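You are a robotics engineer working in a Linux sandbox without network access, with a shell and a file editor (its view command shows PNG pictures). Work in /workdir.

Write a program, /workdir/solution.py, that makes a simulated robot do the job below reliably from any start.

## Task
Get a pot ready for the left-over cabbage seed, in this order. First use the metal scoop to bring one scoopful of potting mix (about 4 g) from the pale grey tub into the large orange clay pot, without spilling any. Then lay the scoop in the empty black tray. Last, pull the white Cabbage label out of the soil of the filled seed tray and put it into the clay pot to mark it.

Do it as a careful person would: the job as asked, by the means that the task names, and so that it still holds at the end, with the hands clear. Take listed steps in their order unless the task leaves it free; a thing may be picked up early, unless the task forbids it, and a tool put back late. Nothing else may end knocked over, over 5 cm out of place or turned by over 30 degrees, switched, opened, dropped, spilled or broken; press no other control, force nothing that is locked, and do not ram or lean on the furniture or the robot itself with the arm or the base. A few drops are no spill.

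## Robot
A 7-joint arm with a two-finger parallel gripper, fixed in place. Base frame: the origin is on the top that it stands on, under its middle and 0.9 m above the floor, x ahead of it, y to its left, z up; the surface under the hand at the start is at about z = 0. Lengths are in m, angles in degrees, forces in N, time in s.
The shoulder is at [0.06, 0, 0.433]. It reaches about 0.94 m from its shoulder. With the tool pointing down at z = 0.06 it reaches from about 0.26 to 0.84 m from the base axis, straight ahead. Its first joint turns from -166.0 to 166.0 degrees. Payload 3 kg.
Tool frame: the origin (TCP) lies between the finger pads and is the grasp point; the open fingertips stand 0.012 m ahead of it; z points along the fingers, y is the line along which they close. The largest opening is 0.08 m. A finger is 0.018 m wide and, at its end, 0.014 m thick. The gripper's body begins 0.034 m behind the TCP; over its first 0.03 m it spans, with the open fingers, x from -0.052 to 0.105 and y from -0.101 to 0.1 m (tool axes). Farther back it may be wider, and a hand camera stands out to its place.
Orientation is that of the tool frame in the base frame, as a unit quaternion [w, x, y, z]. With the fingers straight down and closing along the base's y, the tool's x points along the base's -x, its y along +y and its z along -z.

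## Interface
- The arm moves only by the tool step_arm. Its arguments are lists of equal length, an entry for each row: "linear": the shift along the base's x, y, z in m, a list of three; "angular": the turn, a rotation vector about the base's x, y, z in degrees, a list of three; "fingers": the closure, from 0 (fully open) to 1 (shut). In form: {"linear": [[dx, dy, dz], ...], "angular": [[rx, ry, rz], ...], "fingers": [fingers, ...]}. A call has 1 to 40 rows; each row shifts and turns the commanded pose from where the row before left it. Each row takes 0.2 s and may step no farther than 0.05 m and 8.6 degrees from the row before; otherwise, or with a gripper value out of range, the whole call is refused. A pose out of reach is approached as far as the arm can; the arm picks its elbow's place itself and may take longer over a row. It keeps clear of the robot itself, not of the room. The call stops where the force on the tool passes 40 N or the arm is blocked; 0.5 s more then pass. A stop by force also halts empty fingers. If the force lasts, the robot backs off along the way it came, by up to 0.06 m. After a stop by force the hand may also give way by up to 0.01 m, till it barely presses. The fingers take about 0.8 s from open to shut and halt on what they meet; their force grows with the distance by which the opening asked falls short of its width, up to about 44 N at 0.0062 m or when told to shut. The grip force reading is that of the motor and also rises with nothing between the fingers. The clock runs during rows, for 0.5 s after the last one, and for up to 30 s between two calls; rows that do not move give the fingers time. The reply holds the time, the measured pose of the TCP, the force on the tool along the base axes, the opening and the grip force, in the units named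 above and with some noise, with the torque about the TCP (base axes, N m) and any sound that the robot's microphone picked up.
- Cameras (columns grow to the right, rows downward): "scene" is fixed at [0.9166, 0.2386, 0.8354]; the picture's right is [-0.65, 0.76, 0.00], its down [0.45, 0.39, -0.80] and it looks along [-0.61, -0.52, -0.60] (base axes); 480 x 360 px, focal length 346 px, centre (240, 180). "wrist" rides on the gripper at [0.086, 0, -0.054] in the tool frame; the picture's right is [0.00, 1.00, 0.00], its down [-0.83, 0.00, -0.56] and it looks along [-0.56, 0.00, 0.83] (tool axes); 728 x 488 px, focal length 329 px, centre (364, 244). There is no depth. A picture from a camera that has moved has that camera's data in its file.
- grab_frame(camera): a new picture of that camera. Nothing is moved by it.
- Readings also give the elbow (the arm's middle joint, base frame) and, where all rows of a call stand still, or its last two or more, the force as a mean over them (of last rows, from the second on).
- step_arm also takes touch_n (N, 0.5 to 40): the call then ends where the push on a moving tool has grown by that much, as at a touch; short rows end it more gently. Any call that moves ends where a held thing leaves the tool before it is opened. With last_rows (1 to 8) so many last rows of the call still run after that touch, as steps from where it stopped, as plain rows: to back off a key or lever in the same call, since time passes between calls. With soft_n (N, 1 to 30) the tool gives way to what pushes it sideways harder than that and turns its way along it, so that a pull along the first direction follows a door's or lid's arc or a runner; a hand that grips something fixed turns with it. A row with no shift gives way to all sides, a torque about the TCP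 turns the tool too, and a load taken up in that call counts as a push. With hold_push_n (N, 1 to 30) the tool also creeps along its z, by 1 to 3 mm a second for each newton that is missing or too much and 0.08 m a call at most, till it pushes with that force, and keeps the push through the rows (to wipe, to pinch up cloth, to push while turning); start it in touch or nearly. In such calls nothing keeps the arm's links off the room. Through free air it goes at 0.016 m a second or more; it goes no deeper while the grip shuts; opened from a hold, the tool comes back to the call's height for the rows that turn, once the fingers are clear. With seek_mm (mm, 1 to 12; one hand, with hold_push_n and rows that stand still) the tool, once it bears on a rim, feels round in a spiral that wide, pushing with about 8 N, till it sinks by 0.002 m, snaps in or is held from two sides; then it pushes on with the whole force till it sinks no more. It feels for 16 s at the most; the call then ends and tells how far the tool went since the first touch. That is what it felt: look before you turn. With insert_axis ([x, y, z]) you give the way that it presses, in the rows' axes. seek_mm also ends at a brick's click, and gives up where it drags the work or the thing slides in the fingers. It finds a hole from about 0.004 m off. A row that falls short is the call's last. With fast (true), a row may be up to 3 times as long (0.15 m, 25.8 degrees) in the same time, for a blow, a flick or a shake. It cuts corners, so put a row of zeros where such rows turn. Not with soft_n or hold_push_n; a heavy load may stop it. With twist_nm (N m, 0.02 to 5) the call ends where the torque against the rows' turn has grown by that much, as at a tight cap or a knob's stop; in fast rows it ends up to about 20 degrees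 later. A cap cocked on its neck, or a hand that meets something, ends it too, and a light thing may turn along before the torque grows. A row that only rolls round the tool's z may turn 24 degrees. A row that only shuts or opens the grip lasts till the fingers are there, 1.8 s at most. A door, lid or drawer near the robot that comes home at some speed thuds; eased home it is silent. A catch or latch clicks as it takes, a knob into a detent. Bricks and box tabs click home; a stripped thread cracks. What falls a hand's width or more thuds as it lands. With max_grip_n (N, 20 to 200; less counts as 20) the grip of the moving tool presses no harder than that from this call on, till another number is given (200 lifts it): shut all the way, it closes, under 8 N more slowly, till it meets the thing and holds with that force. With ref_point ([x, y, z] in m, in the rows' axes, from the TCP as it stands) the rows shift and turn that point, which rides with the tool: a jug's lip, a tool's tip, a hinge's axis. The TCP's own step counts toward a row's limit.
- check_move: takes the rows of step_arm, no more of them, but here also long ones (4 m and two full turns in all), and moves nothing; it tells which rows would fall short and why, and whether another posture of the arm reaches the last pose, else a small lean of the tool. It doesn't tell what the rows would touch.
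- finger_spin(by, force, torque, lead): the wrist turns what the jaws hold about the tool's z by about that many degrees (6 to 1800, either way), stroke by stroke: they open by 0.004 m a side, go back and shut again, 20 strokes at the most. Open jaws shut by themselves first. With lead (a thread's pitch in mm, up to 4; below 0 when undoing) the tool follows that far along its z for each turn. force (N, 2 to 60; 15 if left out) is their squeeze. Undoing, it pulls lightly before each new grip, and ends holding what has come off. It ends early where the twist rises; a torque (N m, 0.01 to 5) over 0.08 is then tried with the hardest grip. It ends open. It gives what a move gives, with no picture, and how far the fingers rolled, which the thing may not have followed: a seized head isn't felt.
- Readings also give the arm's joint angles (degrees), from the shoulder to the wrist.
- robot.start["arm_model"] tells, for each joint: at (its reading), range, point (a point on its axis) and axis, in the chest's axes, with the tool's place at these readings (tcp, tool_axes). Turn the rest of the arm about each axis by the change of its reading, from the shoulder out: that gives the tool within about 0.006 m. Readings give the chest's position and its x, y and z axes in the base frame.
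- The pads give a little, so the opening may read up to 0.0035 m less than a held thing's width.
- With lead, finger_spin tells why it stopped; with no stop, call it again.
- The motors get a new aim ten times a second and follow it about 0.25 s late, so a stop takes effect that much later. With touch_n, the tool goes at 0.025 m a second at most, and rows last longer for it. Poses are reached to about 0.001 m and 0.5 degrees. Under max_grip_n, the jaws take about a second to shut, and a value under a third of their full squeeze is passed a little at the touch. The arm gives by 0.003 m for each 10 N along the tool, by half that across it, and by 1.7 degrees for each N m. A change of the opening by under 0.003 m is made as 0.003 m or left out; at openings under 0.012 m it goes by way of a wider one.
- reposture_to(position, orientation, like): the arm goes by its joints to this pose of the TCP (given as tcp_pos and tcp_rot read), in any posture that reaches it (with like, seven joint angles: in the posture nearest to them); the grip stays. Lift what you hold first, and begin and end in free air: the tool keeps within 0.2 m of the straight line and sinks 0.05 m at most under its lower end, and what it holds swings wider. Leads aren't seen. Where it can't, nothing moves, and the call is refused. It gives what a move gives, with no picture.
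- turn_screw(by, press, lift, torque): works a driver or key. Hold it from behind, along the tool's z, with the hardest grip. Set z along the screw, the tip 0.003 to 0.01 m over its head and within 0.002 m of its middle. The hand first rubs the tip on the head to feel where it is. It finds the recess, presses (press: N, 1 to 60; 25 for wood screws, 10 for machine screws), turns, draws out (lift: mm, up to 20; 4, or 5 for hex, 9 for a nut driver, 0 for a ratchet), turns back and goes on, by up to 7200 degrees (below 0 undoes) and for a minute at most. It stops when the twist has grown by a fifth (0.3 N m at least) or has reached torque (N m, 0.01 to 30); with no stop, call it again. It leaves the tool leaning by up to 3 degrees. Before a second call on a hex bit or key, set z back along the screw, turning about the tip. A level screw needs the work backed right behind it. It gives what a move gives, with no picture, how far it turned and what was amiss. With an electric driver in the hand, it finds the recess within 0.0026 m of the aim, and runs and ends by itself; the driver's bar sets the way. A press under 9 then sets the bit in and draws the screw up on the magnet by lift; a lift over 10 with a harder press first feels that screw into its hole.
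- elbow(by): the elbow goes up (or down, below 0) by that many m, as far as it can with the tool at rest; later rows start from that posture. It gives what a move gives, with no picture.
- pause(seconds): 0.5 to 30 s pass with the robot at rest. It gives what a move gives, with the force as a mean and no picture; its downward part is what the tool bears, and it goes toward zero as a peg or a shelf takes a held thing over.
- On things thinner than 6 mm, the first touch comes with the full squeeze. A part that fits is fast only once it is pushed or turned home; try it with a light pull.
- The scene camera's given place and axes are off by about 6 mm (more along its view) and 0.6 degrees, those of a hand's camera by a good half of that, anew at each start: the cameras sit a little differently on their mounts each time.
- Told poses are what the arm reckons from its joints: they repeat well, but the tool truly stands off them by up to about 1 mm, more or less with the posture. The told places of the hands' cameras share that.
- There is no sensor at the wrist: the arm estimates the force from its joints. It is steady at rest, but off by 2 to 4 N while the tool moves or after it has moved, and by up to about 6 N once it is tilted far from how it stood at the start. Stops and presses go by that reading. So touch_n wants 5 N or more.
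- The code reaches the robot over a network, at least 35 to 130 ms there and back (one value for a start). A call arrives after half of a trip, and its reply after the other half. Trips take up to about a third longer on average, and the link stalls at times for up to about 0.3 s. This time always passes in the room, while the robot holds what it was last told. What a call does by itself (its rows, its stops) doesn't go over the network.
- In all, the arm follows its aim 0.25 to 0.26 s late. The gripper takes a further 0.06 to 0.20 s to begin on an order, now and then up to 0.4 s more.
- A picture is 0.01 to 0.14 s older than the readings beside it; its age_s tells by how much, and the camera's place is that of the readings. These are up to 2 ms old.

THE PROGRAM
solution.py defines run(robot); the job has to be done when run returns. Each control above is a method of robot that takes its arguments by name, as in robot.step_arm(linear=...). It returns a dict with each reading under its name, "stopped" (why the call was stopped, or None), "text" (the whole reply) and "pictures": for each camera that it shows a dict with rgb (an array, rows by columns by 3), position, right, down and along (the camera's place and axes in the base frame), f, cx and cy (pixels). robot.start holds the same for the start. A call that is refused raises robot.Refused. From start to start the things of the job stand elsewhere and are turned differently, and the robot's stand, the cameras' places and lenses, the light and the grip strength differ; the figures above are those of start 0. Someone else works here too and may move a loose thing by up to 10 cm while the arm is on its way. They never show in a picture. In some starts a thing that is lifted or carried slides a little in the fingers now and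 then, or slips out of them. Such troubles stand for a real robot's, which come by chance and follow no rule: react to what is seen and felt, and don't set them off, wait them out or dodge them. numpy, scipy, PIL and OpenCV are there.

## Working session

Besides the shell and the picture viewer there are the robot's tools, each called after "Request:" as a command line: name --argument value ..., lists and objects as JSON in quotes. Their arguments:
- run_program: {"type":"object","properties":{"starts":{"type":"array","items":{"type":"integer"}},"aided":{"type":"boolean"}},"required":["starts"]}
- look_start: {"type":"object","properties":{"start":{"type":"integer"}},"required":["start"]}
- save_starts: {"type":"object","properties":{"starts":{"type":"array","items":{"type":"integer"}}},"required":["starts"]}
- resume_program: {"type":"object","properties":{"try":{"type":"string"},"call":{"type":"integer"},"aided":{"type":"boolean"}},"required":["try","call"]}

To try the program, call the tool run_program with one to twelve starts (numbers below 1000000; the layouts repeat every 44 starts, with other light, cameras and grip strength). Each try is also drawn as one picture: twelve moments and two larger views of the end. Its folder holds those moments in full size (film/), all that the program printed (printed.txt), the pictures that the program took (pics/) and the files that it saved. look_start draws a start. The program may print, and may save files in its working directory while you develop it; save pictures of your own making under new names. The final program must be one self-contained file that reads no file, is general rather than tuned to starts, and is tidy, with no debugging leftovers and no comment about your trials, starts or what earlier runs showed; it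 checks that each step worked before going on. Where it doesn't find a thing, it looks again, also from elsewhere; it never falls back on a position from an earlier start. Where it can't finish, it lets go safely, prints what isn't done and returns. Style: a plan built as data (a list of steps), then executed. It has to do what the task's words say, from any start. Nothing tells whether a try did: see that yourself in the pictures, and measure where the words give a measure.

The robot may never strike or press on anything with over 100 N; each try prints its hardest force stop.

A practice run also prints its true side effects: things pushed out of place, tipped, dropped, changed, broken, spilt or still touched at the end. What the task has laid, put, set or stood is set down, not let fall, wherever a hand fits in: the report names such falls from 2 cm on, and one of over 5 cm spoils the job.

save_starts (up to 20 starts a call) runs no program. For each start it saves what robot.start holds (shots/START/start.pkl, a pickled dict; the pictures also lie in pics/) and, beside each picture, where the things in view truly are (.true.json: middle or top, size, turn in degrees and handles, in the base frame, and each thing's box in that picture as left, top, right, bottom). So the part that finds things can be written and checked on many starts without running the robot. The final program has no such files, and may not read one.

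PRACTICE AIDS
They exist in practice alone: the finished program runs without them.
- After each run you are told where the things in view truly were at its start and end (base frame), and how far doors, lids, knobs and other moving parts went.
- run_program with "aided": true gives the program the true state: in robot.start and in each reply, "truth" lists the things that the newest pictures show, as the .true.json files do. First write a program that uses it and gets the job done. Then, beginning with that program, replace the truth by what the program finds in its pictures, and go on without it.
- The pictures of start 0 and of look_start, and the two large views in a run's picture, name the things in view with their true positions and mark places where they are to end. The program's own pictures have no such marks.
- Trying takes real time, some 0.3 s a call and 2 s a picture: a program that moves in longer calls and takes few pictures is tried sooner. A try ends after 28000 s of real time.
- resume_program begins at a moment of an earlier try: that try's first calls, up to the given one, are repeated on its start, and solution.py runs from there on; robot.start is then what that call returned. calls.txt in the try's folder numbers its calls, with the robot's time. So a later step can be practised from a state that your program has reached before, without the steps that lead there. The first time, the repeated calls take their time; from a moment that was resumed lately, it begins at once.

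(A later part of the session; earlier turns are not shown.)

```bash
cd /workdir && tail -120 runs/040_start2010/log.txt | cut -c1-220
```

```text
   t 273.3 [0.3892, 0.4952, 0.4741] [51.8, 17.7, 5.5, 86.3, -1.5, 92.1, 0.9] F [0.9, 0.2, -0.7] w 0.0439  
PIC 38
 found seed tray [0.4258 0.5431 0.0000 y9.1 p-0.0 r0.0] e0.95 t0.97 s0.91
   t 276.3 [0.4946, 0.5298, 0.3396] [54.5, 25.5, -3.7, 98.7, -2.4, 49.3, 31.3] F [-0.5, -1.3, 1.6] w 0.0439  
   t 277.5 [0.4944, 0.5299, 0.3396] [54.6, 25.5, -3.7, 98.8, -2.5, 49.2, 31.3] F [-0.7, -1.0, 1.6] w 0.0439  
PIC 39
 found label [0.6538 0.6289 0.1420 y-165.7 p-0.0 r0.0] e0.97 t0.98 s1.00
 found fallen label [0.7144 0.6572 0.0840 y-154.9 p-90.0 r0.0] e0.60 t0.80 s1.00
   t 280.0 [0.5919, 0.4436, 0.3308] [30.0, 31.2, 5.8, 90.7, 23.2, 60.1, -9.6] F [2.0, 0.6, -2.6] w 0.0439  
   t 281.2 [0.5918, 0.4438, 0.3312] [30.0, 31.2, 5.8, 90.7, 23.1, 60.2, -9.5] F [1.7, 1.1, -3.0] w 0.0439  
PIC 40
 found label [0.6540 0.6290 0.1420 y-163.2 p-0.0 r0.0] e0.97 t0.99 s2.00
   t 283.5 [0.605, 0.5776, 0.2632] [48.0, 46.4, -1.8, 80.0, 1.9, 34.8, -0.9] F [-1.1, -0.7, 0.5] w 0.0439  
   t 284.7 [0.6049, 0.5776, 0.2633] [48.0, 46.3, -1.7, 80.1, 1.9, 34.6, -0.9] F [-0.8, -1.2, 0.3] w 0.0439  
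PIC 41
   t 287.4 [0.5835, 0.6266, 0.2625] [63.2, 57.3, -18.0, 60.8, 0.5, 51.8, 52.9] F [-1.4, -0.8, 0.2] w 0.0439  
   t 288.6 [0.5834, 0.6268, 0.2632] [63.2, 57.2, -18.0, 60.8, 0.5, 51.8, 52.8] F [-1.2, -1.4, 0.1] w 0.0439  
PIC 42
   t 293.1 [0.6559, 0.5584, 0.2647] [33.3, 56.4, 12.3, 60.8, 6.1, 52.0, -56.1] F [1.0, -0.5, -0.4] w 0.0439  
   t 294.3 [0.6561, 0.558, 0.2642] [33.4, 56.4, 12.2, 60.8, 6.1, 51.9, -55.8] F [0.8, -0.4, -0.4] w 0.0439  
PIC 43
 found label [0.6546 0.6287 0.1420 y13.1 p-0.0 r0.0] e0.94 t0.99 s3.00
 fitted label [0.6551 0.6285 0.1418 y14.7 p2.2 r0.2] e1.06 t0.99 s3.00 moved 0.6
## slide seed tray t 294.3 lip 0.0270
   t 297.8 [0.4262, 0.5432, 0.2033] [50.5, 35.6, 6.0, 102.9, -5.3, 41.8, -29.8] F [0.8, 0.8, -2.7] w 0.0439  
   t 299.1 [0.4263, 0.5432, 0.2033] [50.5, 35.6, 6.0, 102.9, -5.3, 41.8, -29.8] F [0.6, 0.2, -2.7] w 0.0439  
PIC 44
 fitted seed tray [0.4246 0.5416 0.0000 y9.1 p-0.0 r0.0] e0.80 t0.97 s0.30 moved 2.0
   t 300.5 [0.4263, 0.5432, 0.2033] [50.5, 35.6, 6.0, 102.9, -5.3, 41.8, -29.8] F [0.5, 0.1, -2.8] w 0.0  
   t 305.1 [0.4245, 0.5413, 0.1064] [52.1, 46.7, 4.0, 100.3, -5.5, 33.2, -29.6] F [0.1, 0.5, -0.2] w 0.0  
   t 307.4 [0.4243, 0.5416, 0.0945] [52.2, 48.2, 4.0, 99.6, -5.7, 32.4, -29.5] F [1.3, -0.4, 1.7] w 0.0 stopped in row 9: the force on the tool changed by as much as was asked; the commanded pose now lies on the row's li
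   t 309.9 [0.4012, 0.5175, 0.0945] [52.4, 44.1, 3.9, 108.5, -6.2, 26.8, -28.3] F [8.9, 7.5, 11.4] w 0.0  
   t 311.8 [0.3969, 0.5124, 0.2034] [50.6, 29.8, 6.3, 113.3, -5.2, 37.2, -29.0] F [1.1, -1.3, -1.9] w 0.0  
   t 313.0 [0.397, 0.5126, 0.2033] [50.6, 29.8, 6.3, 113.3, -5.2, 37.0, -29.0] F [1.1, -1.1, -1.5] w 0.0441  
   t 316.5 [0.3789, 0.4853, 0.4744] [53.9, 14.8, 3.2, 90.3, -0.7, 90.7, 0.5] F [1.7, -0.9, 0.5] w 0.0441  
   t 317.8 [0.3794, 0.4856, 0.4737] [53.9, 14.9, 3.2, 90.1, -0.7, 90.8, 0.4] F [1.7, -0.9, 1.0] w 0.0441  
PIC 45
 found seed tray [0.4037 0.5205 -0.0000 y9.2 p-0.0 r-0.0] e0.91 t0.98 s0.92
   t 320.5 [0.4718, 0.5081, 0.3399] [56.7, 20.3, -5.5, 107.0, -2.2, 46.1, 31.1] F [-0.4, -0.3, 0.5] w 0.0441  
   t 321.8 [0.4717, 0.508, 0.3401] [56.7, 20.2, -5.5, 107.0, -2.3, 46.1, 31.1] F [-0.5, -0.2, 0.6] w 0.0441  
PIC 46
 found label [0.6299 0.6057 0.1420 y18.7 p-0.0 r-0.0] e1.08 t0.98 s1.00
 found fallen label [0.6237 0.6026 0.0840 y28.3 p-90.0 r-0.0] e0.46 t0.85 s1.00
   t 324.1 [0.5708, 0.4206, 0.3309] [32.4, 25.7, 2.2, 99.2, 26.5, 57.9, -12.8] F [0.5, 0.0, -1.6] w 0.0441  
   t 325.4 [0.5706, 0.4208, 0.3308] [32.4, 25.7, 2.2, 99.3, 26.4, 57.8, -12.6] F [0.5, 0.0, -1.6] w 0.0441  
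PIC 47
 found label [0.6305 0.6059 0.1420 y16.7 p-0.0 r-0.0] e1.01 t0.99 s2.00
   t 327.6 [0.5823, 0.5544, 0.2634] [51.4, 40.6, -5.5, 90.1, 5.9, 31.1, -3.7] F [-0.3, 0.0, -0.4] w 0.0441  
   t 328.9 [0.5819, 0.5546, 0.2634] [51.4, 40.6, -5.4, 90.3, 6.0, 30.9, -3.8] F [-0.5, -0.3, -0.3] w 0.0441  
PIC 48
   t 331.4 [0.5591, 0.6033, 0.2635] [69.4, 49.9, -23.2, 76.0, 3.2, 45.2, 52.2] F [0.0, 0.8, -0.7] w 0.0441  
   t 332.6 [0.5593, 0.6035, 0.2632] [69.4, 50.0, -23.2, 76.0, 3.2, 45.1, 52.0] F [0.0, 0.5, -0.1] w 0.0441  
PIC 49
   t 338.1 [0.6322, 0.5355, 0.2633] [32.9, 48.1, 11.0, 75.5, 9.1, 45.7, -58.2] F [-0.8, -1.3, -1.8] w 0.0441  
   t 339.3 [0.6329, 0.5348, 0.2638] [32.8, 48.1, 11.0, 75.5, 9.1, 45.8, -58.1] F [-1.5, -0.6, -1.9] w 0.0441  
PIC 50
 found label [0.6307 0.6054 0.1420 y14.4 p-0.0 r0.0] e1.01 t0.99 s3.00
 fitted label [0.6312 0.6054 0.1418 y14.5 p1.2 r0.2] e1.05 t0.99 s3.00 moved 0.5
## pull_label  t 339.3 lip 0.0270
   t 341.9 [0.6315, 0.6017, 0.1939] [31.6, 68.7, 20.4, 52.5, 12.2, 49.4, -73.9] F [1.3, -0.8, -1.7] w 0.0441  
   t 343.2 [0.6315, 0.6018, 0.194] [31.5, 68.7, 20.4, 52.6, 12.2, 49.3, -73.9] F [1.5, -0.9, -1.6] w 0.0441  
PIC 51
 fitted label [0.6305 0.6021 0.1418 y13.7 p1.2 r-3.4] e0.91 t0.95 s1.00 moved 3.4
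   t 344.6 [0.6315, 0.6018, 0.1939] [31.5, 68.7, 20.4, 52.6, 12.2, 49.3, -73.9] F [1.5, -1.0, -1.6] w 0.026  
   t 347.7 [0.6322, 0.6011, 0.1339] [32.8, 77.3, 20.4, 45.3, 11.6, 48.4, -75.4] F [2.8, -1.8, -0.9] w 0.026  
   t 348.9 [0.6325, 0.6011, 0.1338] [32.8, 77.0, 20.3, 45.8, 11.6, 47.7, -75.2] F [2.2, -2.4, -0.1] w 0.0013  
   t 351.9 [0.6319, 0.6013, 0.1935] [31.3, 68.7, 20.8, 52.7, 11.6, 49.3, -73.7] F [0.1, -0.5, -1.7] w 0.0011  
   t 352.8 [0.632, 0.6017, 0.2131] [31.0, 66.6, 20.9, 53.8, 11.6, 50.1, -73.0] F [2.3, 1.0, -2.0] w 0.0011  
## put_label_in_pot  t 352.8 lip 0.0270
   t 358.4 [0.9071, 0.2326, 0.2984] [24.1, 61.3, -15.3, 54.0, 14.3, 36.2, 0.6] F [-1.0, 0.9, 2.3] w 0.0011  
   t 359.6 [0.9072, 0.2326, 0.2986] [24.1, 61.3, -15.4, 54.1, 14.3, 36.1, 0.7] F [-0.9, 0.7, 2.2] w 0.0011  
PIC 52
 fitted pot [0.9108 0.2336 0.0000 y0.0 p-0.0 r0.0] e0.91 t0.97 s0.57 moved 0.8
   t 364.1 [0.9064, 0.2323, 0.2092] [23.0, 70.5, -13.9, 50.2, 14.4, 30.8, 1.4] F [-2.1, -0.2, 1.8] w 0.0011  
   t 365.2 [0.9064, 0.2323, 0.2092] [22.9, 70.5, -13.9, 50.2, 14.4, 30.8, 1.4] F [-2.0, -0.2, 1.8] w 0.0011  
PIC 53
 fitted pot [0.9123 0.2323 0.0000 y0.0 p-0.0 r0.0] e0.51 t0.98 s0.86 moved 2.0
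   t 368.4 [0.9081, 0.2314, 0.1493] [21.1, 81.5, -13.3, 38.5, 13.6, 31.2, 2.9] F [-1.0, -0.7, 1.7] w 0.0011  
   t 371.2 [0.9072, 0.2319, 0.1291] [18.8, 89.8, -11.4, 25.6, 9.7, 35.3, 5.4] F [0.3, -0.2, 0.1] w 0.0011  
   t 372.4 [0.9073, 0.2318, 0.129] [18.8, 89.8, -11.3, 25.6, 9.8, 35.3, 5.4] F [0.4, -0.2, 0.1] w 0.0141  
   t 374.0 [0.9105, 0.2316, 0.2138] [17.1, 93.4, -20.2, 6.4, 17.2, 51.2, 6.3] F [0.2, 0.1, 1.9] w 0.0141  
!! put_label_in_pot: the arm fell short of its aim
   t 375.1 [0.9127, 0.2335, 0.2435] [18.1, 91.6, -37.8, 6.2, 35.3, 54.1, 5.4] F [-2.0, -0.1, 1.2] w 0.0141  
## bring_label_into_reach  t 375.1 lip 0.0270
!! bring_label_into_reach: the seed tray is not to be seen
   t 381.0 [0.9128, 0.2332, 0.3639] [20.2, 83.6, -76.9, 7.4, 74.4, 65.2, 3.4] F [-1.1, -0.3, 2.1] w 0.0141  
## survey  t 381.0 lip 0.0270
   t 382.1 [0.9128, 0.2329, 0.3639] [20.2, 83.6, -76.9, 7.3, 74.3, 65.2, 3.4] F [-1.0, -0.1, 1.9] w 0.0141  
PIC 54
 found seed tray [0.9477 0.2963 0.0000 y99.9 p-0.0 r0.0] e0.53 t0.47 s0.47
 found seed tray [0.9477 0.2963 0.0000 y99.9 p-0.0 r0.0] e0.53 t0.47 s0.47
 found seed tray [0.9477 0.2963 0.0000 y99.9 p-0.0 r0.0] e0.53 t0.47 s0.47
 found seed tray [0.9477 0.2963 0.0000 y99.9 p-0.0 r0.0] e0.53 t0.47 s0.47
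 found seed tray [0.9477 0.2963 0.0000 y99.9 p-0.0 r0.0] e0.53 t0.47 s0.47
 found seed tray [0.9477 0.2963 0.0000 y99.9 p-0.0 r0.0] e0.53 t0.47 s0.47
 found seed tray [0.9477 0.2963 0.0000 y99.9 p-0.0 r0.0] e0.53 t0.47 s0.47
!! survey: not found: seed tray
## survey  t 382.1 lip 0.0270
   t 405.9 [0.9128, 0.2329, 0.364] [20.2, 83.6, -76.9, 7.3, 74.3, 65.2, 3.4] F [-1.0, -0.2, 1.8] w 0.0141  
PIC 55
 found seed tray [0.9477 0.2962 0.0000 y100.0 p-0.0 r0.0] e0.52 t0.46 s0.47
 found seed tray [0.9477 0.2962 0.0000 y100.0 p-0.0 r0.0] e0.52 t0.46 s0.47
 found seed tray [0.9477 0.2962 0.0000 y100.0 p-0.0 r0.0] e0.52 t0.46 s0.47
 found seed tray [0.9477 0.2962 0.0000 y100.0 p-0.0 r0.0] e0.52 t0.46 s0.47
 found seed tray [0.9477 0.2962 0.0000 y100.0 p-0.0 r0.0] e0.52 t0.46 s0.47
 found seed tray [0.9477 0.2962 0.0000 y100.0 p-0.0 r0.0] e0.52 t0.46 s0.47
 found seed tray [0.9477 0.2962 0.0000 y100.0 p-0.0 r0.0] e0.52 t0.46 s0.47
!! survey: not found: seed tray
## survey  t 405.9 lip 0.0270
   t 429.8 [0.9128, 0.2329, 0.364] [20.2, 83.6, -76.9, 7.3, 74.3, 65.2, 3.4] F [-1.0, -0.3, 1.8] w 0.0141  
PIC 56
 found seed tray [0.9477 0.2960 0.0000 y100.0 p-0.0 r0.0] e0.53 t0.46 s0.47
 found seed tray [0.9477 0.2960 0.0000 y100.0 p-0.0 r0.0] e0.53 t0.46 s0.47
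 found seed tray [0.9477 0.2960 0.0000 y100.0 p-0.0 r0.0] e0.53 t0.46 s0.47
 found seed tray [0.9477 0.2960 0.0000 y100.0 p-0.0 r0.0] e0.53 t0.46 s0.47
 found seed tray [0.9477 0.2960 0.0000 y100.0 p-0.0 r0.0] e0.53 t0.46 s0.47
 found seed tray [0.9477 0.2960 0.0000 y100.0 p-0.0 r0.0] e0.53 t0.46 s0.47
 found seed tray [0.9477 0.2960 0.0000 y100.0 p-0.0 r0.0] e0.53 t0.46 s0.47
!! survey: not found: seed tray
!! Not done: things found, label within reach, label in hand, label in the pot, seed tray in its place, hand clear
```

```bash
cd /workdir && cat src/10_geom.py src/15_things.py src/20_arm.py
```

```text
"""Get a pot ready: a scoopful of mix into the clay pot, the scoop into the black tray, the label into the pot.

Things are found by fitting their outlines and colours to pictures of the hand's camera. Every move is chosen
from many alternatives by rehearsing them with a model of the arm. PLAN, at the end, lists the steps.
"""
from collections import Counter
from contextlib import suppress
from dataclasses import dataclass, field, replace
from itertools import product

import cv2
import numpy as np
from scipy.spatial import ConvexHull
from scipy.spatial.transform import Rotation


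# ---------------------------------------------------------------- poses (4 x 4 matrices)

def shift(x=0.0, y=0.0, z=0.0):
    pose = np.eye(4)
    pose[:3, 3] = x, y, z
    return pose


def turn(axis, degrees):
    i, j = {'x': (1, 2), 'y': (2, 0), 'z': (0, 1)}[axis]
    c, s = np.cos(np.radians(degrees)), np.sin(np.radians(degrees))
    pose = np.eye(4)
    pose[[i, i, j, j], [i, j, i, j]] = c, -s, s, c
    return pose


def placed(point, yaw=0.0, pitch=0.0, roll=0.0):
    """A pose at a point; a positive pitch dips its x axis."""
    return shift(*point) @ turn('z', yaw) @ turn('y', pitch) @ turn('x', roll)


def nudges(amounts):
    """Poses from rows of a shift and a rotation vector in degrees."""
    poses = np.tile(np.eye(4), np.shape(amounts)[:-1] + (1, 1))
    poses[..., :3, 3] = amounts[..., :3]
    poses[..., :3, :3] = Rotation.from_rotvec(amounts[..., 3:], degrees=True).as_matrix()
    return poses


def inverse(pose):
    return np.linalg.inv(pose)


def carry(pose, points):
    return np.asarray(points) @ np.swapaxes(pose[..., :3, :3], -1, -2) + pose[..., None, :3, 3]


def difference(start, end):
    """Shift and rotation vector (radians) from one pose, or stack of poses, to another."""
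    spin = end[..., :3, :3] @ np.swapaxes(start[..., :3, :3], -1, -2)
    return end[..., :3, 3] - start[..., :3, 3], Rotation.from_matrix(spin).as_rotvec()


def between(start, end, step=0.03, angle=7.0):
    """Evenly spaced poses after start, up to and with end; works on stacks too."""
    start, end = np.broadcast_arrays(start, end)
    line, spin = difference(start, end)
    count = int(np.ceil(max(np.linalg.norm(line, axis=-1).max() / step,
                            np.degrees(np.linalg.norm(spin, axis=-1).max()) / angle, 1e-3)))
    poses = []
    for part in np.arange(1, count + 1) / count:
        pose = start.copy()
        pose[..., :3, 3] += line * part
        pose[..., :3, :3] = Rotation.from_rotvec(spin * part).as_matrix() @ start[..., :3, :3]
        poses.append(pose)
    return poses


def heading(vector):
    return float(np.degrees(np.arctan2(vector[1], vector[0])))


def levelled(pose):
    return placed(pose[:3, 3], heading(pose[:3, 0]))


def unit(degrees):
    return np.array([np.cos(np.radians(degrees)), np.sin(np.radians(degrees)), 0.0])


# ---------------------------------------------------------------- the things of the job (m)

VESSELS = {'tub': dict(rim=0.078, foot=0.055, height=0.112, wall=0.0012),
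           'pot': dict(rim=0.078, foot=0.048, height=0.14, wall=0.008),
           'green pot': dict(rim=0.042, foot=0.03, height=0.089, wall=0.003)}
TRAY_HALF = np.array([0.27, 0.1375, 0.0])
TRAY_FLOOR, TRAY_HEIGHT, SEED_TRAY_HEIGHT = 0.006, 0.057, 0.082

GRAIN_WIDTH = 0.0055
MIX_PER_AREA = 6450.0  # grams of spread mix to a square metre of what its dark grains hide

# The scoop's frame lies where the handle joins the bowl: x to the lip, z out of the bowl.
SCOOP_REST = shift(z=0.0246) @ turn('x', -11)
SCOOP_LIP = np.array([0.13, 0.0, -0.0175])
BOWL = np.array([  # x, half width, height of the rim, height of the keel
    (0.0, 0.0353, 0.0083, -0.023), (0.03, 0.0368, 0.0089, -0.0235), (0.06, 0.0377, 0.0096, -0.0235),
    (0.08, 0.0375, 0.0081, -0.0235), (0.095, 0.0365, 0.0046, -0.0235), (0.108, 0.0337, -0.0006, -0.023),
    (0.119, 0.0267, -0.007, -0.0215), (0.127, 0.0169, -0.0121, -0.019), (0.13, 0.004, -0.017, -0.0175)])
HANDLE = np.array([  # x, height of the axis, radius
    (-0.003, -0.002, 0.0079), (-0.0216, -0.001, 0.0076), (-0.0324, -0.0005, 0.0089), (-0.043, 0.0, 0.0101),
    (-0.053, 0.0005, 0.0108), (-0.068, 0.0015, 0.0111), (-0.078, 0.002, 0.0106)])


def bowl_point(x, across):
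    """Points of the bowl's skin; across runs from -1 at the right rim to 1 at the left."""
    width, rim, keel = (np.interp(x, BOWL[:, 0], BOWL[:, i]) for i in (1, 2, 3))
    sweep = 2 * np.arctan2(rim - keel, width)
    radius = width / np.sin(sweep)
    return np.stack(np.broadcast_arrays(x, radius * np.sin(sweep * across),
                                        keel + radius * (1 - np.cos(sweep * across))), axis=-1)


SCOOP_BALLS = np.array([(*bowl_point(x, across), 0.0) for x in (0, 0.03, 0.06, 0.09, 0.115, 0.128)
                        for across in (-1, -0.5, 0, 0.5, 1)] + [(x, 0, z, r) for x, z, r in HANDLE])
SCOOP_MIDDLE = shift(0.02)

# The label's frame lies in the middle of its top edge: x out of its face, z along it and up.
LABEL_TOP = 0.142
LABEL_BALLS = np.array([(0, y, z, 0.001) for y in (-0.012, 0.012) for z in np.linspace(0, -0.1, 6)])


# ---------------------------------------------------------------- the arm's shape and kinematics

SHOULDER = np.array([0.06, 0.0, 0.433])
LINKS = [shift(*SHOULDER), turn('x', -90), turn('x', 90) @ shift(z=0.316), shift(0.0825) @ turn('x', 90),
         shift(-0.0825) @ turn('x', -90) @ shift(z=0.384), turn('x', 90), shift(0.088) @ turn('x', 90)]
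FLANGE_TO_TOOL = shift(z=0.207) @ turn('z', 135)
JOINT_SIGN = np.array([1, 1, 1, -1, 1, -1, 1])
JOINT_ZERO = np.array([0, 0, 0, 0, 0, 180, 45])
JOINT_LOW = np.array([-164, -99, -164, 27, -164, -33, -209])
JOINT_HIGH = np.array([164, 99, 164, 174, 164, 179, 119])
JOINT_ROOM = 2.5  # degrees to keep from those limits
DOWN = turn('y', 180)
HAND_CAMERA = shift(0.0862, 0, -0.0542) @ turn('y', -34.2) @ turn('z', 90)

# Balls (x, y, z, radius) that cover the links, by the index of the link's frame; 7 is the tool.
ARM_BALLS = {
    3: [(0, 0, -0.04, 0.06), (0, 0, 0.05, 0.06), (-0.08, 0.095, 0, 0.06)],
    4: [(0, 0.03, 0, 0.052), (0, 0.082, 0, 0.05), (0, 0, -0.22, 0.058), (0, 0.052, -0.17, 0.045),
        (0, 0.085, -0.11, 0.035), (0, 0.09, -0.06, 0.038)],
    5: [(0, 0, 0.009, 0.052), (0.088, 0.035, 0, 0.048), (0.088, -0.015, 0, 0.048)],
    6: [(0, 0, 0.07, 0.046), (0.025, 0.045, 0.082, 0.025), (0.045, 0.025, 0.082, 0.025),
        (0.042, 0.06, 0.085, 0.02), (0.06, 0.042, 0.085, 0.02)],
    7: [(0, y, z, r) for y in (-0.078, -0.047, -0.016, 0.016, 0.047, 0.078)
        for z, r in ((-0.056, 0.024), (-0.08, 0.028))]
       + [(x, y, -0.04, 0.007) for x in (-0.011, 0.011) for y in (-0.094, 0.094)]
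       + [(0.092, 0, -0.063, 0.023), (0.06, 0, -0.085, 0.012), (-0.038, 0, -0.066, 0.02),
          (-0.038, 0, -0.088, 0.02)],
}


def frames(joints):
    """Frames of the seven links and the tool for a stack of postures (degrees)."""
    angle = np.radians(joints * JOINT_SIGN + JOINT_ZERO)
    spin = np.tile(np.eye(4), angle.shape + (1, 1))
    spin[..., 0, 0] = spin[..., 1, 1] = np.cos(angle)
    spin[..., 1, 0] = np.sin(angle)
    spin[..., 0, 1] = -np.sin(angle)
    chain = [LINKS[0] @ spin[:, 0]]
    for i in range(1, 7):
        chain.append(chain[-1] @ LINKS[i] @ spin[:, i])
    return np.stack(chain + [chain[-1] @ FLANGE_TO_TOOL], axis=1)


def follow(joints, goals, rounds):
    """Postures that reach the goals by least joint motion, as the arm does, and their misses (m)."""
    for left in range(rounds, -1, -1):
        chain = frames(joints)
        error = np.concatenate(difference(chain[:, 7], goals), axis=1)
        if not left:
            return joints, np.linalg.norm(error * [1, 1, 1, 0.2, 0.2, 0.2], axis=1)
        axes = chain[:, :7, :3, 2] * JOINT_SIGN[:, None]
        rates = np.concatenate([np.cross(axes, chain[:, 7:, :3, 3] - chain[:, :7, :3, 3]), axes], axis=2)
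        square = np.swapaxes(rates, 1, 2) @ rates + 2e-5 * np.eye(6)
        step = np.degrees(rates @ np.linalg.solve(square, error[..., None]))[..., 0]
        step /= np.maximum(1, np.abs(step).max(axis=1, keepdims=True) / 25)
        joints = np.clip(joints + step, JOINT_LOW, JOINT_HIGH)


def postures(goals, tries, near):
    """Several postures for each goal, one of them sought from near: the goals' indices and the postures."""
    index = np.repeat(np.arange(len(goals)), tries)
    rng = np.random.default_rng(0)
    seeds = rng.uniform([-50, -20, -70, 50, -120, -20, -200], [50, 80, 70, 160, 120, 130, 110], (len(index), 7))
    seeds[:, 0] += np.degrees(np.arctan2(goals[index, 1, 3], goals[index, 0, 3] - SHOULDER[0]))
    seeds[::tries] = near
    joints, miss = follow(np.clip(seeds, JOINT_LOW, JOINT_HIGH), goals[index], 22)
    return index[miss < 5e-4], joints[miss < 5e-4]


def joint_room(joints):
    return np.minimum(joints - JOINT_LOW, JOINT_HIGH - joints).min(axis=1)


def finger_balls(opening):
    y = opening / 2
    return [(0, side * (y + out), z, r) for side in (-1, 1)
            for out, z, r in ((0.007, 0.003, 0.009), (0.012, -0.02, 0.012))]


# ---------------------------------------------------------------- room for the arm

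def box_gap(points, pose, half):
    over = np.abs((points - pose[:3, 3]) @ pose[:3, :3]) - half
    return np.linalg.norm(np.maximum(over, 0), axis=-1) + np.minimum(over.max(axis=-1), 0)


def rod_gap(points, start, end, radius):
    along = np.asarray(end) - start
    part = np.clip(((points - start) * along).sum(-1) / (along * along).sum(-1), 0, 1)
    return np.linalg.norm(points - start - part[..., None] * along, axis=-1) - radius


def vessel_gap(points, pose, shape):
    flat = np.stack([np.linalg.norm(points[..., :2] - pose[:2, 3], axis=-1), points[..., 2]], axis=-1)
    wall = shape['wall'] / 2
    return rod_gap(flat, np.array([shape['foot'] - wall, 0]),
                   [shape['rim'] - wall, shape['height'] - wall], wall)


def stand_gap(points):
    return np.minimum.reduce([
        box_gap(points, shift(-0.022, 0.045, 0.085), [0.173, 0.172, 0.016]),
        rod_gap(points, np.array([0, 0, 0.0]), [0, 0, 0.02], 0.13),
        rod_gap(points, np.array([-0.16, 0.165, 0.1]), [-0.16, 0.165, 1.4], 0.04),
        rod_gap(points, np.array([0.06, 0, 0.1]), [0.06, 0, 0.16], 0.078),
        rod_gap(points, np.array([0.06, 0, 0.16]), SHOULDER, 0.066)])


def things_gap(points, scene):
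    """Distance from points to the stand and the things whose places are known."""
    gaps = [stand_gap(points)]
    gaps += [vessel_gap(points, scene[name], shape) for name, shape in VESSELS.items() if name in scene]
    if 'seed tray' in scene:
        gaps.append(box_gap(points, scene['seed tray'], TRAY_HALF + [0, 0, SEED_TRAY_HEIGHT]))
    if 'tray' in scene:
        outside = box_gap(points, scene['tray'], TRAY_HALF + [0, 0, TRAY_HEIGHT])
        hollow = box_gap(points, scene['tray'], TRAY_HALF + [-0.025, -0.025, 9])
        gaps.append(np.maximum(outside, -hollow))
    return np.minimum.reduce(gaps)


def room_gap(points, scene):
    return np.minimum(points[..., 2], things_gap(points, scene))


def clearance(joints, scene, extra=()):
    """Least distance from the arm, and from extra balls in the tool frame, to anything else."""
    chain = frames(joints)
    least = np.full(len(joints), np.inf)
    for link, balls in ARM_BALLS.items():
        balls = np.array(list(balls) + list(extra if link == 7 else ()))
        points = carry(chain[:, link], balls[:, :3])
        gap = room_gap(points, scene)
        if link >= 5:
            across = chain[:, 1, None, :3, 2] * 0.07
            gap = np.minimum.reduce([gap, rod_gap(points, SHOULDER - across, SHOULDER + across, 0.065),
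                                     rod_gap(points, SHOULDER, chain[:, 2, None, :3, 3], 0.065)])
        if link == 7:
            gap = np.minimum(gap, rod_gap(points, chain[:, 3, None, :3, 3], chain[:, 4, None, :3, 3], 0.045))
        least = np.minimum(least, (gap - balls[:, 3]).min(axis=1))
    return least
```

```bash
cd /workdir && cat src/30_motion.py src/40_views.py
```

```text
# ---------------------------------------------------------------- planning and moving

class Setback(Exception):
    """A step went wrong in a way that another attempt may mend."""


class Unreachable(Setback):
    """The arm cannot make a move."""


class Shifted(Setback):
    """What the hand holds has to be taken anew."""


def dense(keys, step=0.04, angle=8.0):
    return [pose for start, end in zip(keys, keys[1:]) for pose in between(start, end, step, angle)]


def rows_along(path):
    """How many rows at full stride it takes to follow path[:][i]."""
    steps = [difference(start, end) for start, end in zip(path, path[1:])]
    return sum(np.maximum(np.linalg.norm(line, axis=-1) / 0.04, np.linalg.norm(spin, axis=-1) / 0.14)
               for line, spin in steps)


def straying(way):
    """How far way[:][i] leads from the straight line between its ends."""
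    points = np.array(way)[..., :3, 3]
    return rod_gap(points, points[0], points[-1] + 1e-6, 0).max(axis=0)


def rehearse(joints, index, path, scene, balls, gap, least_room=JOINT_ROOM):
    """Follow path[:][index] from each posture: costs (inf where it fails) and end postures."""
    cost, joints = np.zeros(len(joints)), joints.copy()
    for goals in path:
        live = np.flatnonzero(np.isfinite(cost))
        if not len(live):
            break
        after, miss = follow(joints[live], goals[index[live]], 3)
        free, room = clearance(after, scene, balls), joint_room(after)
        stride = np.abs(after - joints[live]).max(axis=1)
        twist = (after[:, 2] / 150) ** 2 + (after[:, 4] / 200) ** 2 + np.exp(-np.abs(after[:, 1]) / 6) / 3
        strain = np.exp(-np.clip(free, 0, 1) / 0.012) + np.exp(-room / 8) + (stride / 30) ** 2 + twist
        fine = (miss < 1e-3) & (free > gap) & (room > least_room) & (stride < 24)
        cost[live] += np.where(fine, strain / len(path), np.inf)
        joints[live] = after
    return cost, joints


def cheapest(cost, count):
    return np.argsort(cost)[:min(count, np.isfinite(cost).sum())]


@dataclass
class Moves:
    """Alternative moves: number i goes through keys[:][i]. Balls are what rides with the tool."""
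    keys: list
    prices: np.ndarray = 0.0
    balls: list = ()
    gap: float = 0.003

    def __post_init__(self):
        self.keys = np.array(self.keys)
        self.prices = np.broadcast_to(self.prices, self.keys.shape[1])

    def __getitem__(self, i):
        return list(self.keys[:, i])

    def cost_from(self, joints, index, scene, lenience=0.0):
        path = dense([self.keys[0], *self.keys])
        cost, after = rehearse(joints, index, path, scene, self.balls, max(self.gap - lenience, 0.001))
        return cost + self.prices[index], after

    def options(self, scene, near, tries):
        """Postures at the first key from which the move can be made: number, posture, cost, end posture."""
        tool = np.array(ARM_BALLS[7] + list(self.balls))
        free = (room_gap(carry(self.keys, tool[:, :3]), scene) - tool[:, 3]).min(axis=(0, 2))
        fit = np.flatnonzero(free > self.gap)
        if not len(fit):
            return fit, np.zeros((0, 7)), np.zeros(0), np.zeros((0, 7))
        index, joints = postures(self.keys[0, fit], max(3, tries // len(fit)), near)
        cost, after = self.cost_from(joints, fit[index], scene)
        best = cheapest(cost, len(cost))
        return fit[index[best]], joints[best], cost[best], after[best]

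    def possible(self, scene, near, tries):
        """The numbers of the moves that can be made, cheapest first, and their costs."""
        index, _, cost, _ = self.options(scene, near, tries)
        first = np.sort(np.unique(index, return_index=True)[1])
        return index[first], cost[first]

    def onward(self, joints, scene):
        """Costs, by posture and move, of going straight to the move and making it."""
        source, index = np.divmod(np.arange(len(joints) * len(self.prices)), len(self.prices))
        link = [frames(joints)[source, 7], self.keys[0, index]]
        cost, there = rehearse(joints[source], np.arange(len(index)), dense(link), scene, self.balls, self.gap)
        live = np.isfinite(cost)
        cost[live] += self.cost_from(there[live], index[live], scene)[0]
        return (cost + rows_along(link) / 150).reshape(len(joints), -1)


def ranked(cost, after, then, scene, count):
    """The cheapest of some plans, with the cost of going on from their end postures."""
    best = cheapest(cost, count)
    if then is None or not len(best):
        return best
    return best[cheapest(cost[best] + then.onward(after[best], scene).min(axis=1), count)]


def steered(start, goals, detours):
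    """Tool poses that lead the arm from a posture toward each goal posture, by way of a detour."""
    middles = np.clip((start + goals) / 2 + detours, JOINT_LOW + 10, JOINT_HIGH - 10)
    joints, way = np.tile(start, (len(goals), 1)), []
    for target in (middles, goals):
        for left in range(int(np.abs(target - joints).max() / 10) + 2, 0, -1):
            way.append(frames(joints + (target - joints) / left)[:, 7])
            joints = follow(joints, way[-1], 2)[0]
    return way


class Arm:
    """The robot's controls, in terms of poses."""

    def __init__(self, robot):
        self.robot = robot
        self.reading = robot.start
        self.aim = self.pose
        self.fingers = 1.0 - round(min(self.opening, 0.08) / 0.08, 2)
        self.held = []
        self.chance = np.random.default_rng(1)

    @property
    def pose(self):
        pose = shift(*self.reading['tcp_pos'])
        pose[:3, :3] = Rotation.from_quat(np.roll(self.reading['tcp_rot'], -1)).as_matrix()
        return pose

    @property
    def joints(self):
        return np.array(self.reading['joint angles'], float)

    @property
    def opening(self):
        return self.reading['gripper_width']

    def note(self, reading):
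        self.reading = reading
        stopped = reading['stopped'] or ''
        if stopped or 'is now the measured' in reading['text']:
            self.aim = self.pose
        if self.held and ('left the tool' in stopped or self.opening < 0.0003):
            self.held = []
            raise Setback('it slipped out of the fingers')
        return stopped

    def rows(self, path):
        """Rows through poses; the places are rounded as the robot rounds shifts, so that no error adds up."""
        poses = np.array([self.aim] + path)
        poses[:, :3, 3] = poses[:, :3, 3].round(4)
        line, spin = difference(poses[:-1], poses[1:])
        return dict(linear=line.tolist(), angular=np.degrees(spin).tolist(), fingers=[self.fingers] * len(path))

    def move(self, keys, step=0.04, angle=8.0, **limits):
        """Go through the poses in straight lines. With touch_n, tells whether something was met."""
        path = dense([self.aim, *keys], step, angle)
        for first in range(0, len(path), 40):
            part = path[first:first + 40]
            rows, self.aim = self.rows(part), part[-1]
            stopped = self.note(self.robot.step_arm(**rows, **limits))
            if stopped and 'touch_n' in limits:
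                return True
            if stopped:
                raise Setback(f'the arm stopped: {stopped}')
        if np.linalg.norm(self.pose[:3, 3] - path[-1][:3, 3]) > 0.012:
            self.aim = self.pose
            raise Setback('the arm fell short of its aim')
        return False

    def open(self, width):
        self.held = []
        self.set_fingers(1.0 - width / 0.08)

    def set_fingers(self, closure):
        self.fingers = closure
        self.note(self.robot.step_arm(**self.rows([self.aim])))

    def rise(self):
        """Lift a low hand, as far as that leaves the joints some room."""
        if self.aim[2, 3] > 0.3:
            return
        joints, top = self.joints[None], self.aim
        least_room = min(JOINT_ROOM, joint_room(joints)[0])
        for pose in between(self.aim, shift(z=0.12) @ self.aim, 0.02):
            joints = follow(joints, pose[None], 3)[0]
            if joint_room(joints)[0] <= least_room:
                break
            top = pose
        self.move([top], 0.02)

    def settle(self):
        """Come to rest; further rows are reckoned from where the tool then is."""
        self.note(self.robot.pause(seconds=0.5))
        self.aim = self.pose

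    def glide(self, moves, scene):
        """Go gently, in a straight line, to the first pose of the cheapest move. Gives its number."""
        for number in cheapest(moves.onward(self.joints[None], scene)[0], 4):
            if self.within_reach(moves[number]):
                self.move(moves[number][:1], 0.025, 5)
                return number
        raise Unreachable('there is no straight way there')

    def approach(self, moves, scene, then=None):
        """Choose a move that leaves one of then possible, and travel to its first pose. Gives its number."""
        index, goals, cost, after = moves.options(scene, self.joints, 900)
        best = ranked(cost + np.linalg.norm(goals - self.joints, axis=1) / 800, after, then, scene, 80)
        if not len(best):
            raise Unreachable('it is out of reach')
        for sway in (0, 25, 40, 40, 55, 55, 55, 70, 70, 70, 85, 85):
            some = np.resize(best, 160) if sway else best
            way = steered(self.joints, goals[some], self.chance.normal(0, sway, (len(some), 7)))
            cost, there = self.rehearsed(way, scene, 0.025)
            own, after = moves.cost_from(there, index[some], scene)
            cost = cost + own + rows_along([self.aim] + way) / (80 if self.held else 150)
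            if self.held:
                stray = straying(way)
                cost = np.where(stray < 0.12 + (sway / 110) ** 2, cost + 3 * stray, np.inf)
            for i in ranked(cost, after, then, scene, 16)[:6]:
                travel, number = self.thinned([poses[i] for poses in way]), index[some[i]]
                if self.is_free(travel, scene) and self.within_reach(travel + moves[number][1:]):
                    self.move(travel)
                    left = moves.cost_from(self.joints[None], np.array([number]), scene, 0.003)[0][0]
                    if np.isfinite(left) and self.within_reach(moves[number]):
                        return number
                    break
        raise Unreachable('no way there was found for the arm')

    def rehearsed(self, way, scene, gap):
        """Costs and end postures of some ways from here, which keep their margins or at least the present ones."""
        balls, count = finger_balls(self.opening) + self.held, len(way[0])
        gap = min(gap, clearance(self.joints[None], scene, balls)[0] - 0.002)
        room = min(JOINT_ROOM, joint_room(self.joints[None])[0] - 0.5)
        return rehearse(np.tile(self.joints, (count, 1)), np.arange(count), way, scene, balls, gap, room)

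    def is_free(self, keys, scene):
        """Rehearse one way in steps so short that no thin rim can hide between two of them."""
        way = np.array(dense([self.aim, *keys], 0.02, 5))[:, None]
        return np.isfinite(self.rehearsed(way, scene, 0.018)[0][0])

    def thinned(self, way):
        """The way without the poses that lie less than a row beyond the one before."""
        kept = [self.aim]
        for pose, ahead in zip(way, way[1:]):
            if rows_along([kept[-1], ahead]) > 1:
                kept.append(pose)
        return kept[1:] + way[-1:]

    def within_reach(self, keys):
        try:
            return 'would fall short' not in self.robot.check_move(**self.rows(dense([self.aim, *keys], 1, 90)[:40]))
        except self.robot.Refused:
            return True


# ---------------------------------------------------------------- pictures

def corners(low, high):
    return np.array(list(product(*zip(low, high))))


def white_of(picture):
    """The colour of the whitest things in a picture, which always shows the white fingers."""
    pixels = picture['rgb'].reshape(-1, 3)
    least = pixels.min(axis=1)
    return np.median(pixels[least >= np.percentile(least, 94)], axis=0)


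def edge_field(lab, blur):
    """Edges as complex numbers at twice the angle of their normal, measured against their surroundings."""
    smooth = cv2.GaussianBlur(lab, (0, 0), blur)
    edges = (((cv2.Sobel(smooth, -1, 1, 0) + 1j * cv2.Sobel(smooth, -1, 0, 1)) * (blur / 8)) ** 2).sum(axis=-1)
    strength = np.abs(edges).astype(np.float32)
    return edges / (0.4 * strength + cv2.GaussianBlur(strength, (0, 0), 2.5 * blur) + 0.4)


def planes(numbers):
    return np.stack([numbers.real, numbers.imag], axis=-1).astype(np.float32)


class View:
    """A picture of the hand's camera; mount is the correction to the camera's told pose."""

    def __init__(self, picture, white, mount):
        self.rgb = np.ascontiguousarray(picture['rgb'])
        self.told = shift(*picture['position'])
        axes = np.column_stack([picture[axis] for axis in ('right', 'down', 'along')])
        self.told[:3, :3] = Rotation.from_matrix(axes).as_matrix()
        self.mount, self.focal = mount, picture['f']
        self.centre = np.array([picture['cx'], picture['cy']]) - 0.5
        self.tool = self.told @ inverse(HAND_CAMERA)
        self.lab = cv2.cvtColor(np.minimum(self.rgb / white * 0.9, 1).astype(np.float32), cv2.COLOR_RGB2Lab)
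        self.clear = np.pad(np.ones(np.array(self.rgb.shape[:2]) - 6, np.float32), 3)
        self.fields = {}

    def hide_robot(self, opening):
        for side in (-1, 1):
            near = side * (opening / 2 - 0.001)
            tip = corners((-0.01, near, -0.01), (0.01, near + side * 0.017, 0.014))
            root = corners((-0.012, near, -0.034), (0.012, near + side * 0.03, -0.02))
            self.hide(carry(self.tool, np.vstack([tip, root])))
        self.hide(corners((-0.195, -0.125, 0.07), (0.15, 0.215, 0.1)))
        return self

    @property
    def camera(self):
        return self.told @ self.mount

    def project(self, points):
        """Pixels of points, as complex numbers: column + row * 1j."""
        local = (points - self.camera[:3, 3]) @ self.camera[:3, :3]
        depth = np.maximum(local[..., 2], 0.01)
        return (local[..., 0] + 1j * local[..., 1]) * (self.focal / depth) + complex(*self.centre)

    def outline(self, points):
        """Mask of the convex outline of some points."""
        mask = np.zeros(self.clear.shape, np.uint8)
        pixels = self.project(points[(points - self.camera[:3, 3]) @ self.camera[:3, 2] > 0.01])
        if len(pixels) > 2:
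            hull = cv2.convexHull(np.column_stack([pixels.real, pixels.imag]).round().astype(np.int32))
            cv2.fillConvexPoly(mask, hull, 1)
        return mask

    def hide(self, points):
        self.clear *= 1 - cv2.dilate(self.outline(points), np.ones((7, 7), np.uint8))

    def sample(self, image, pixels):
        """Values of an image at pixels; zero outside it."""
        flat = pixels.reshape(-1, pixels.shape[-1]).astype(np.complex64)
        values = cv2.remap(image, flat.real.copy(), flat.imag.copy(), cv2.INTER_LINEAR)
        return values.reshape(pixels.shape + image.shape[2:])

    def edges(self, blur):
        if blur not in self.fields:
            self.fields[blur] = planes(edge_field(self.lab, blur))
        return self.fields[blur]

    def tinted(self, tint):
        if tint not in self.fields:
            self.fields[tint] = tint(*cv2.split(cv2.GaussianBlur(self.lab, (0, 0), 1.5))).astype(np.float32)
        return self.fields[tint]
```

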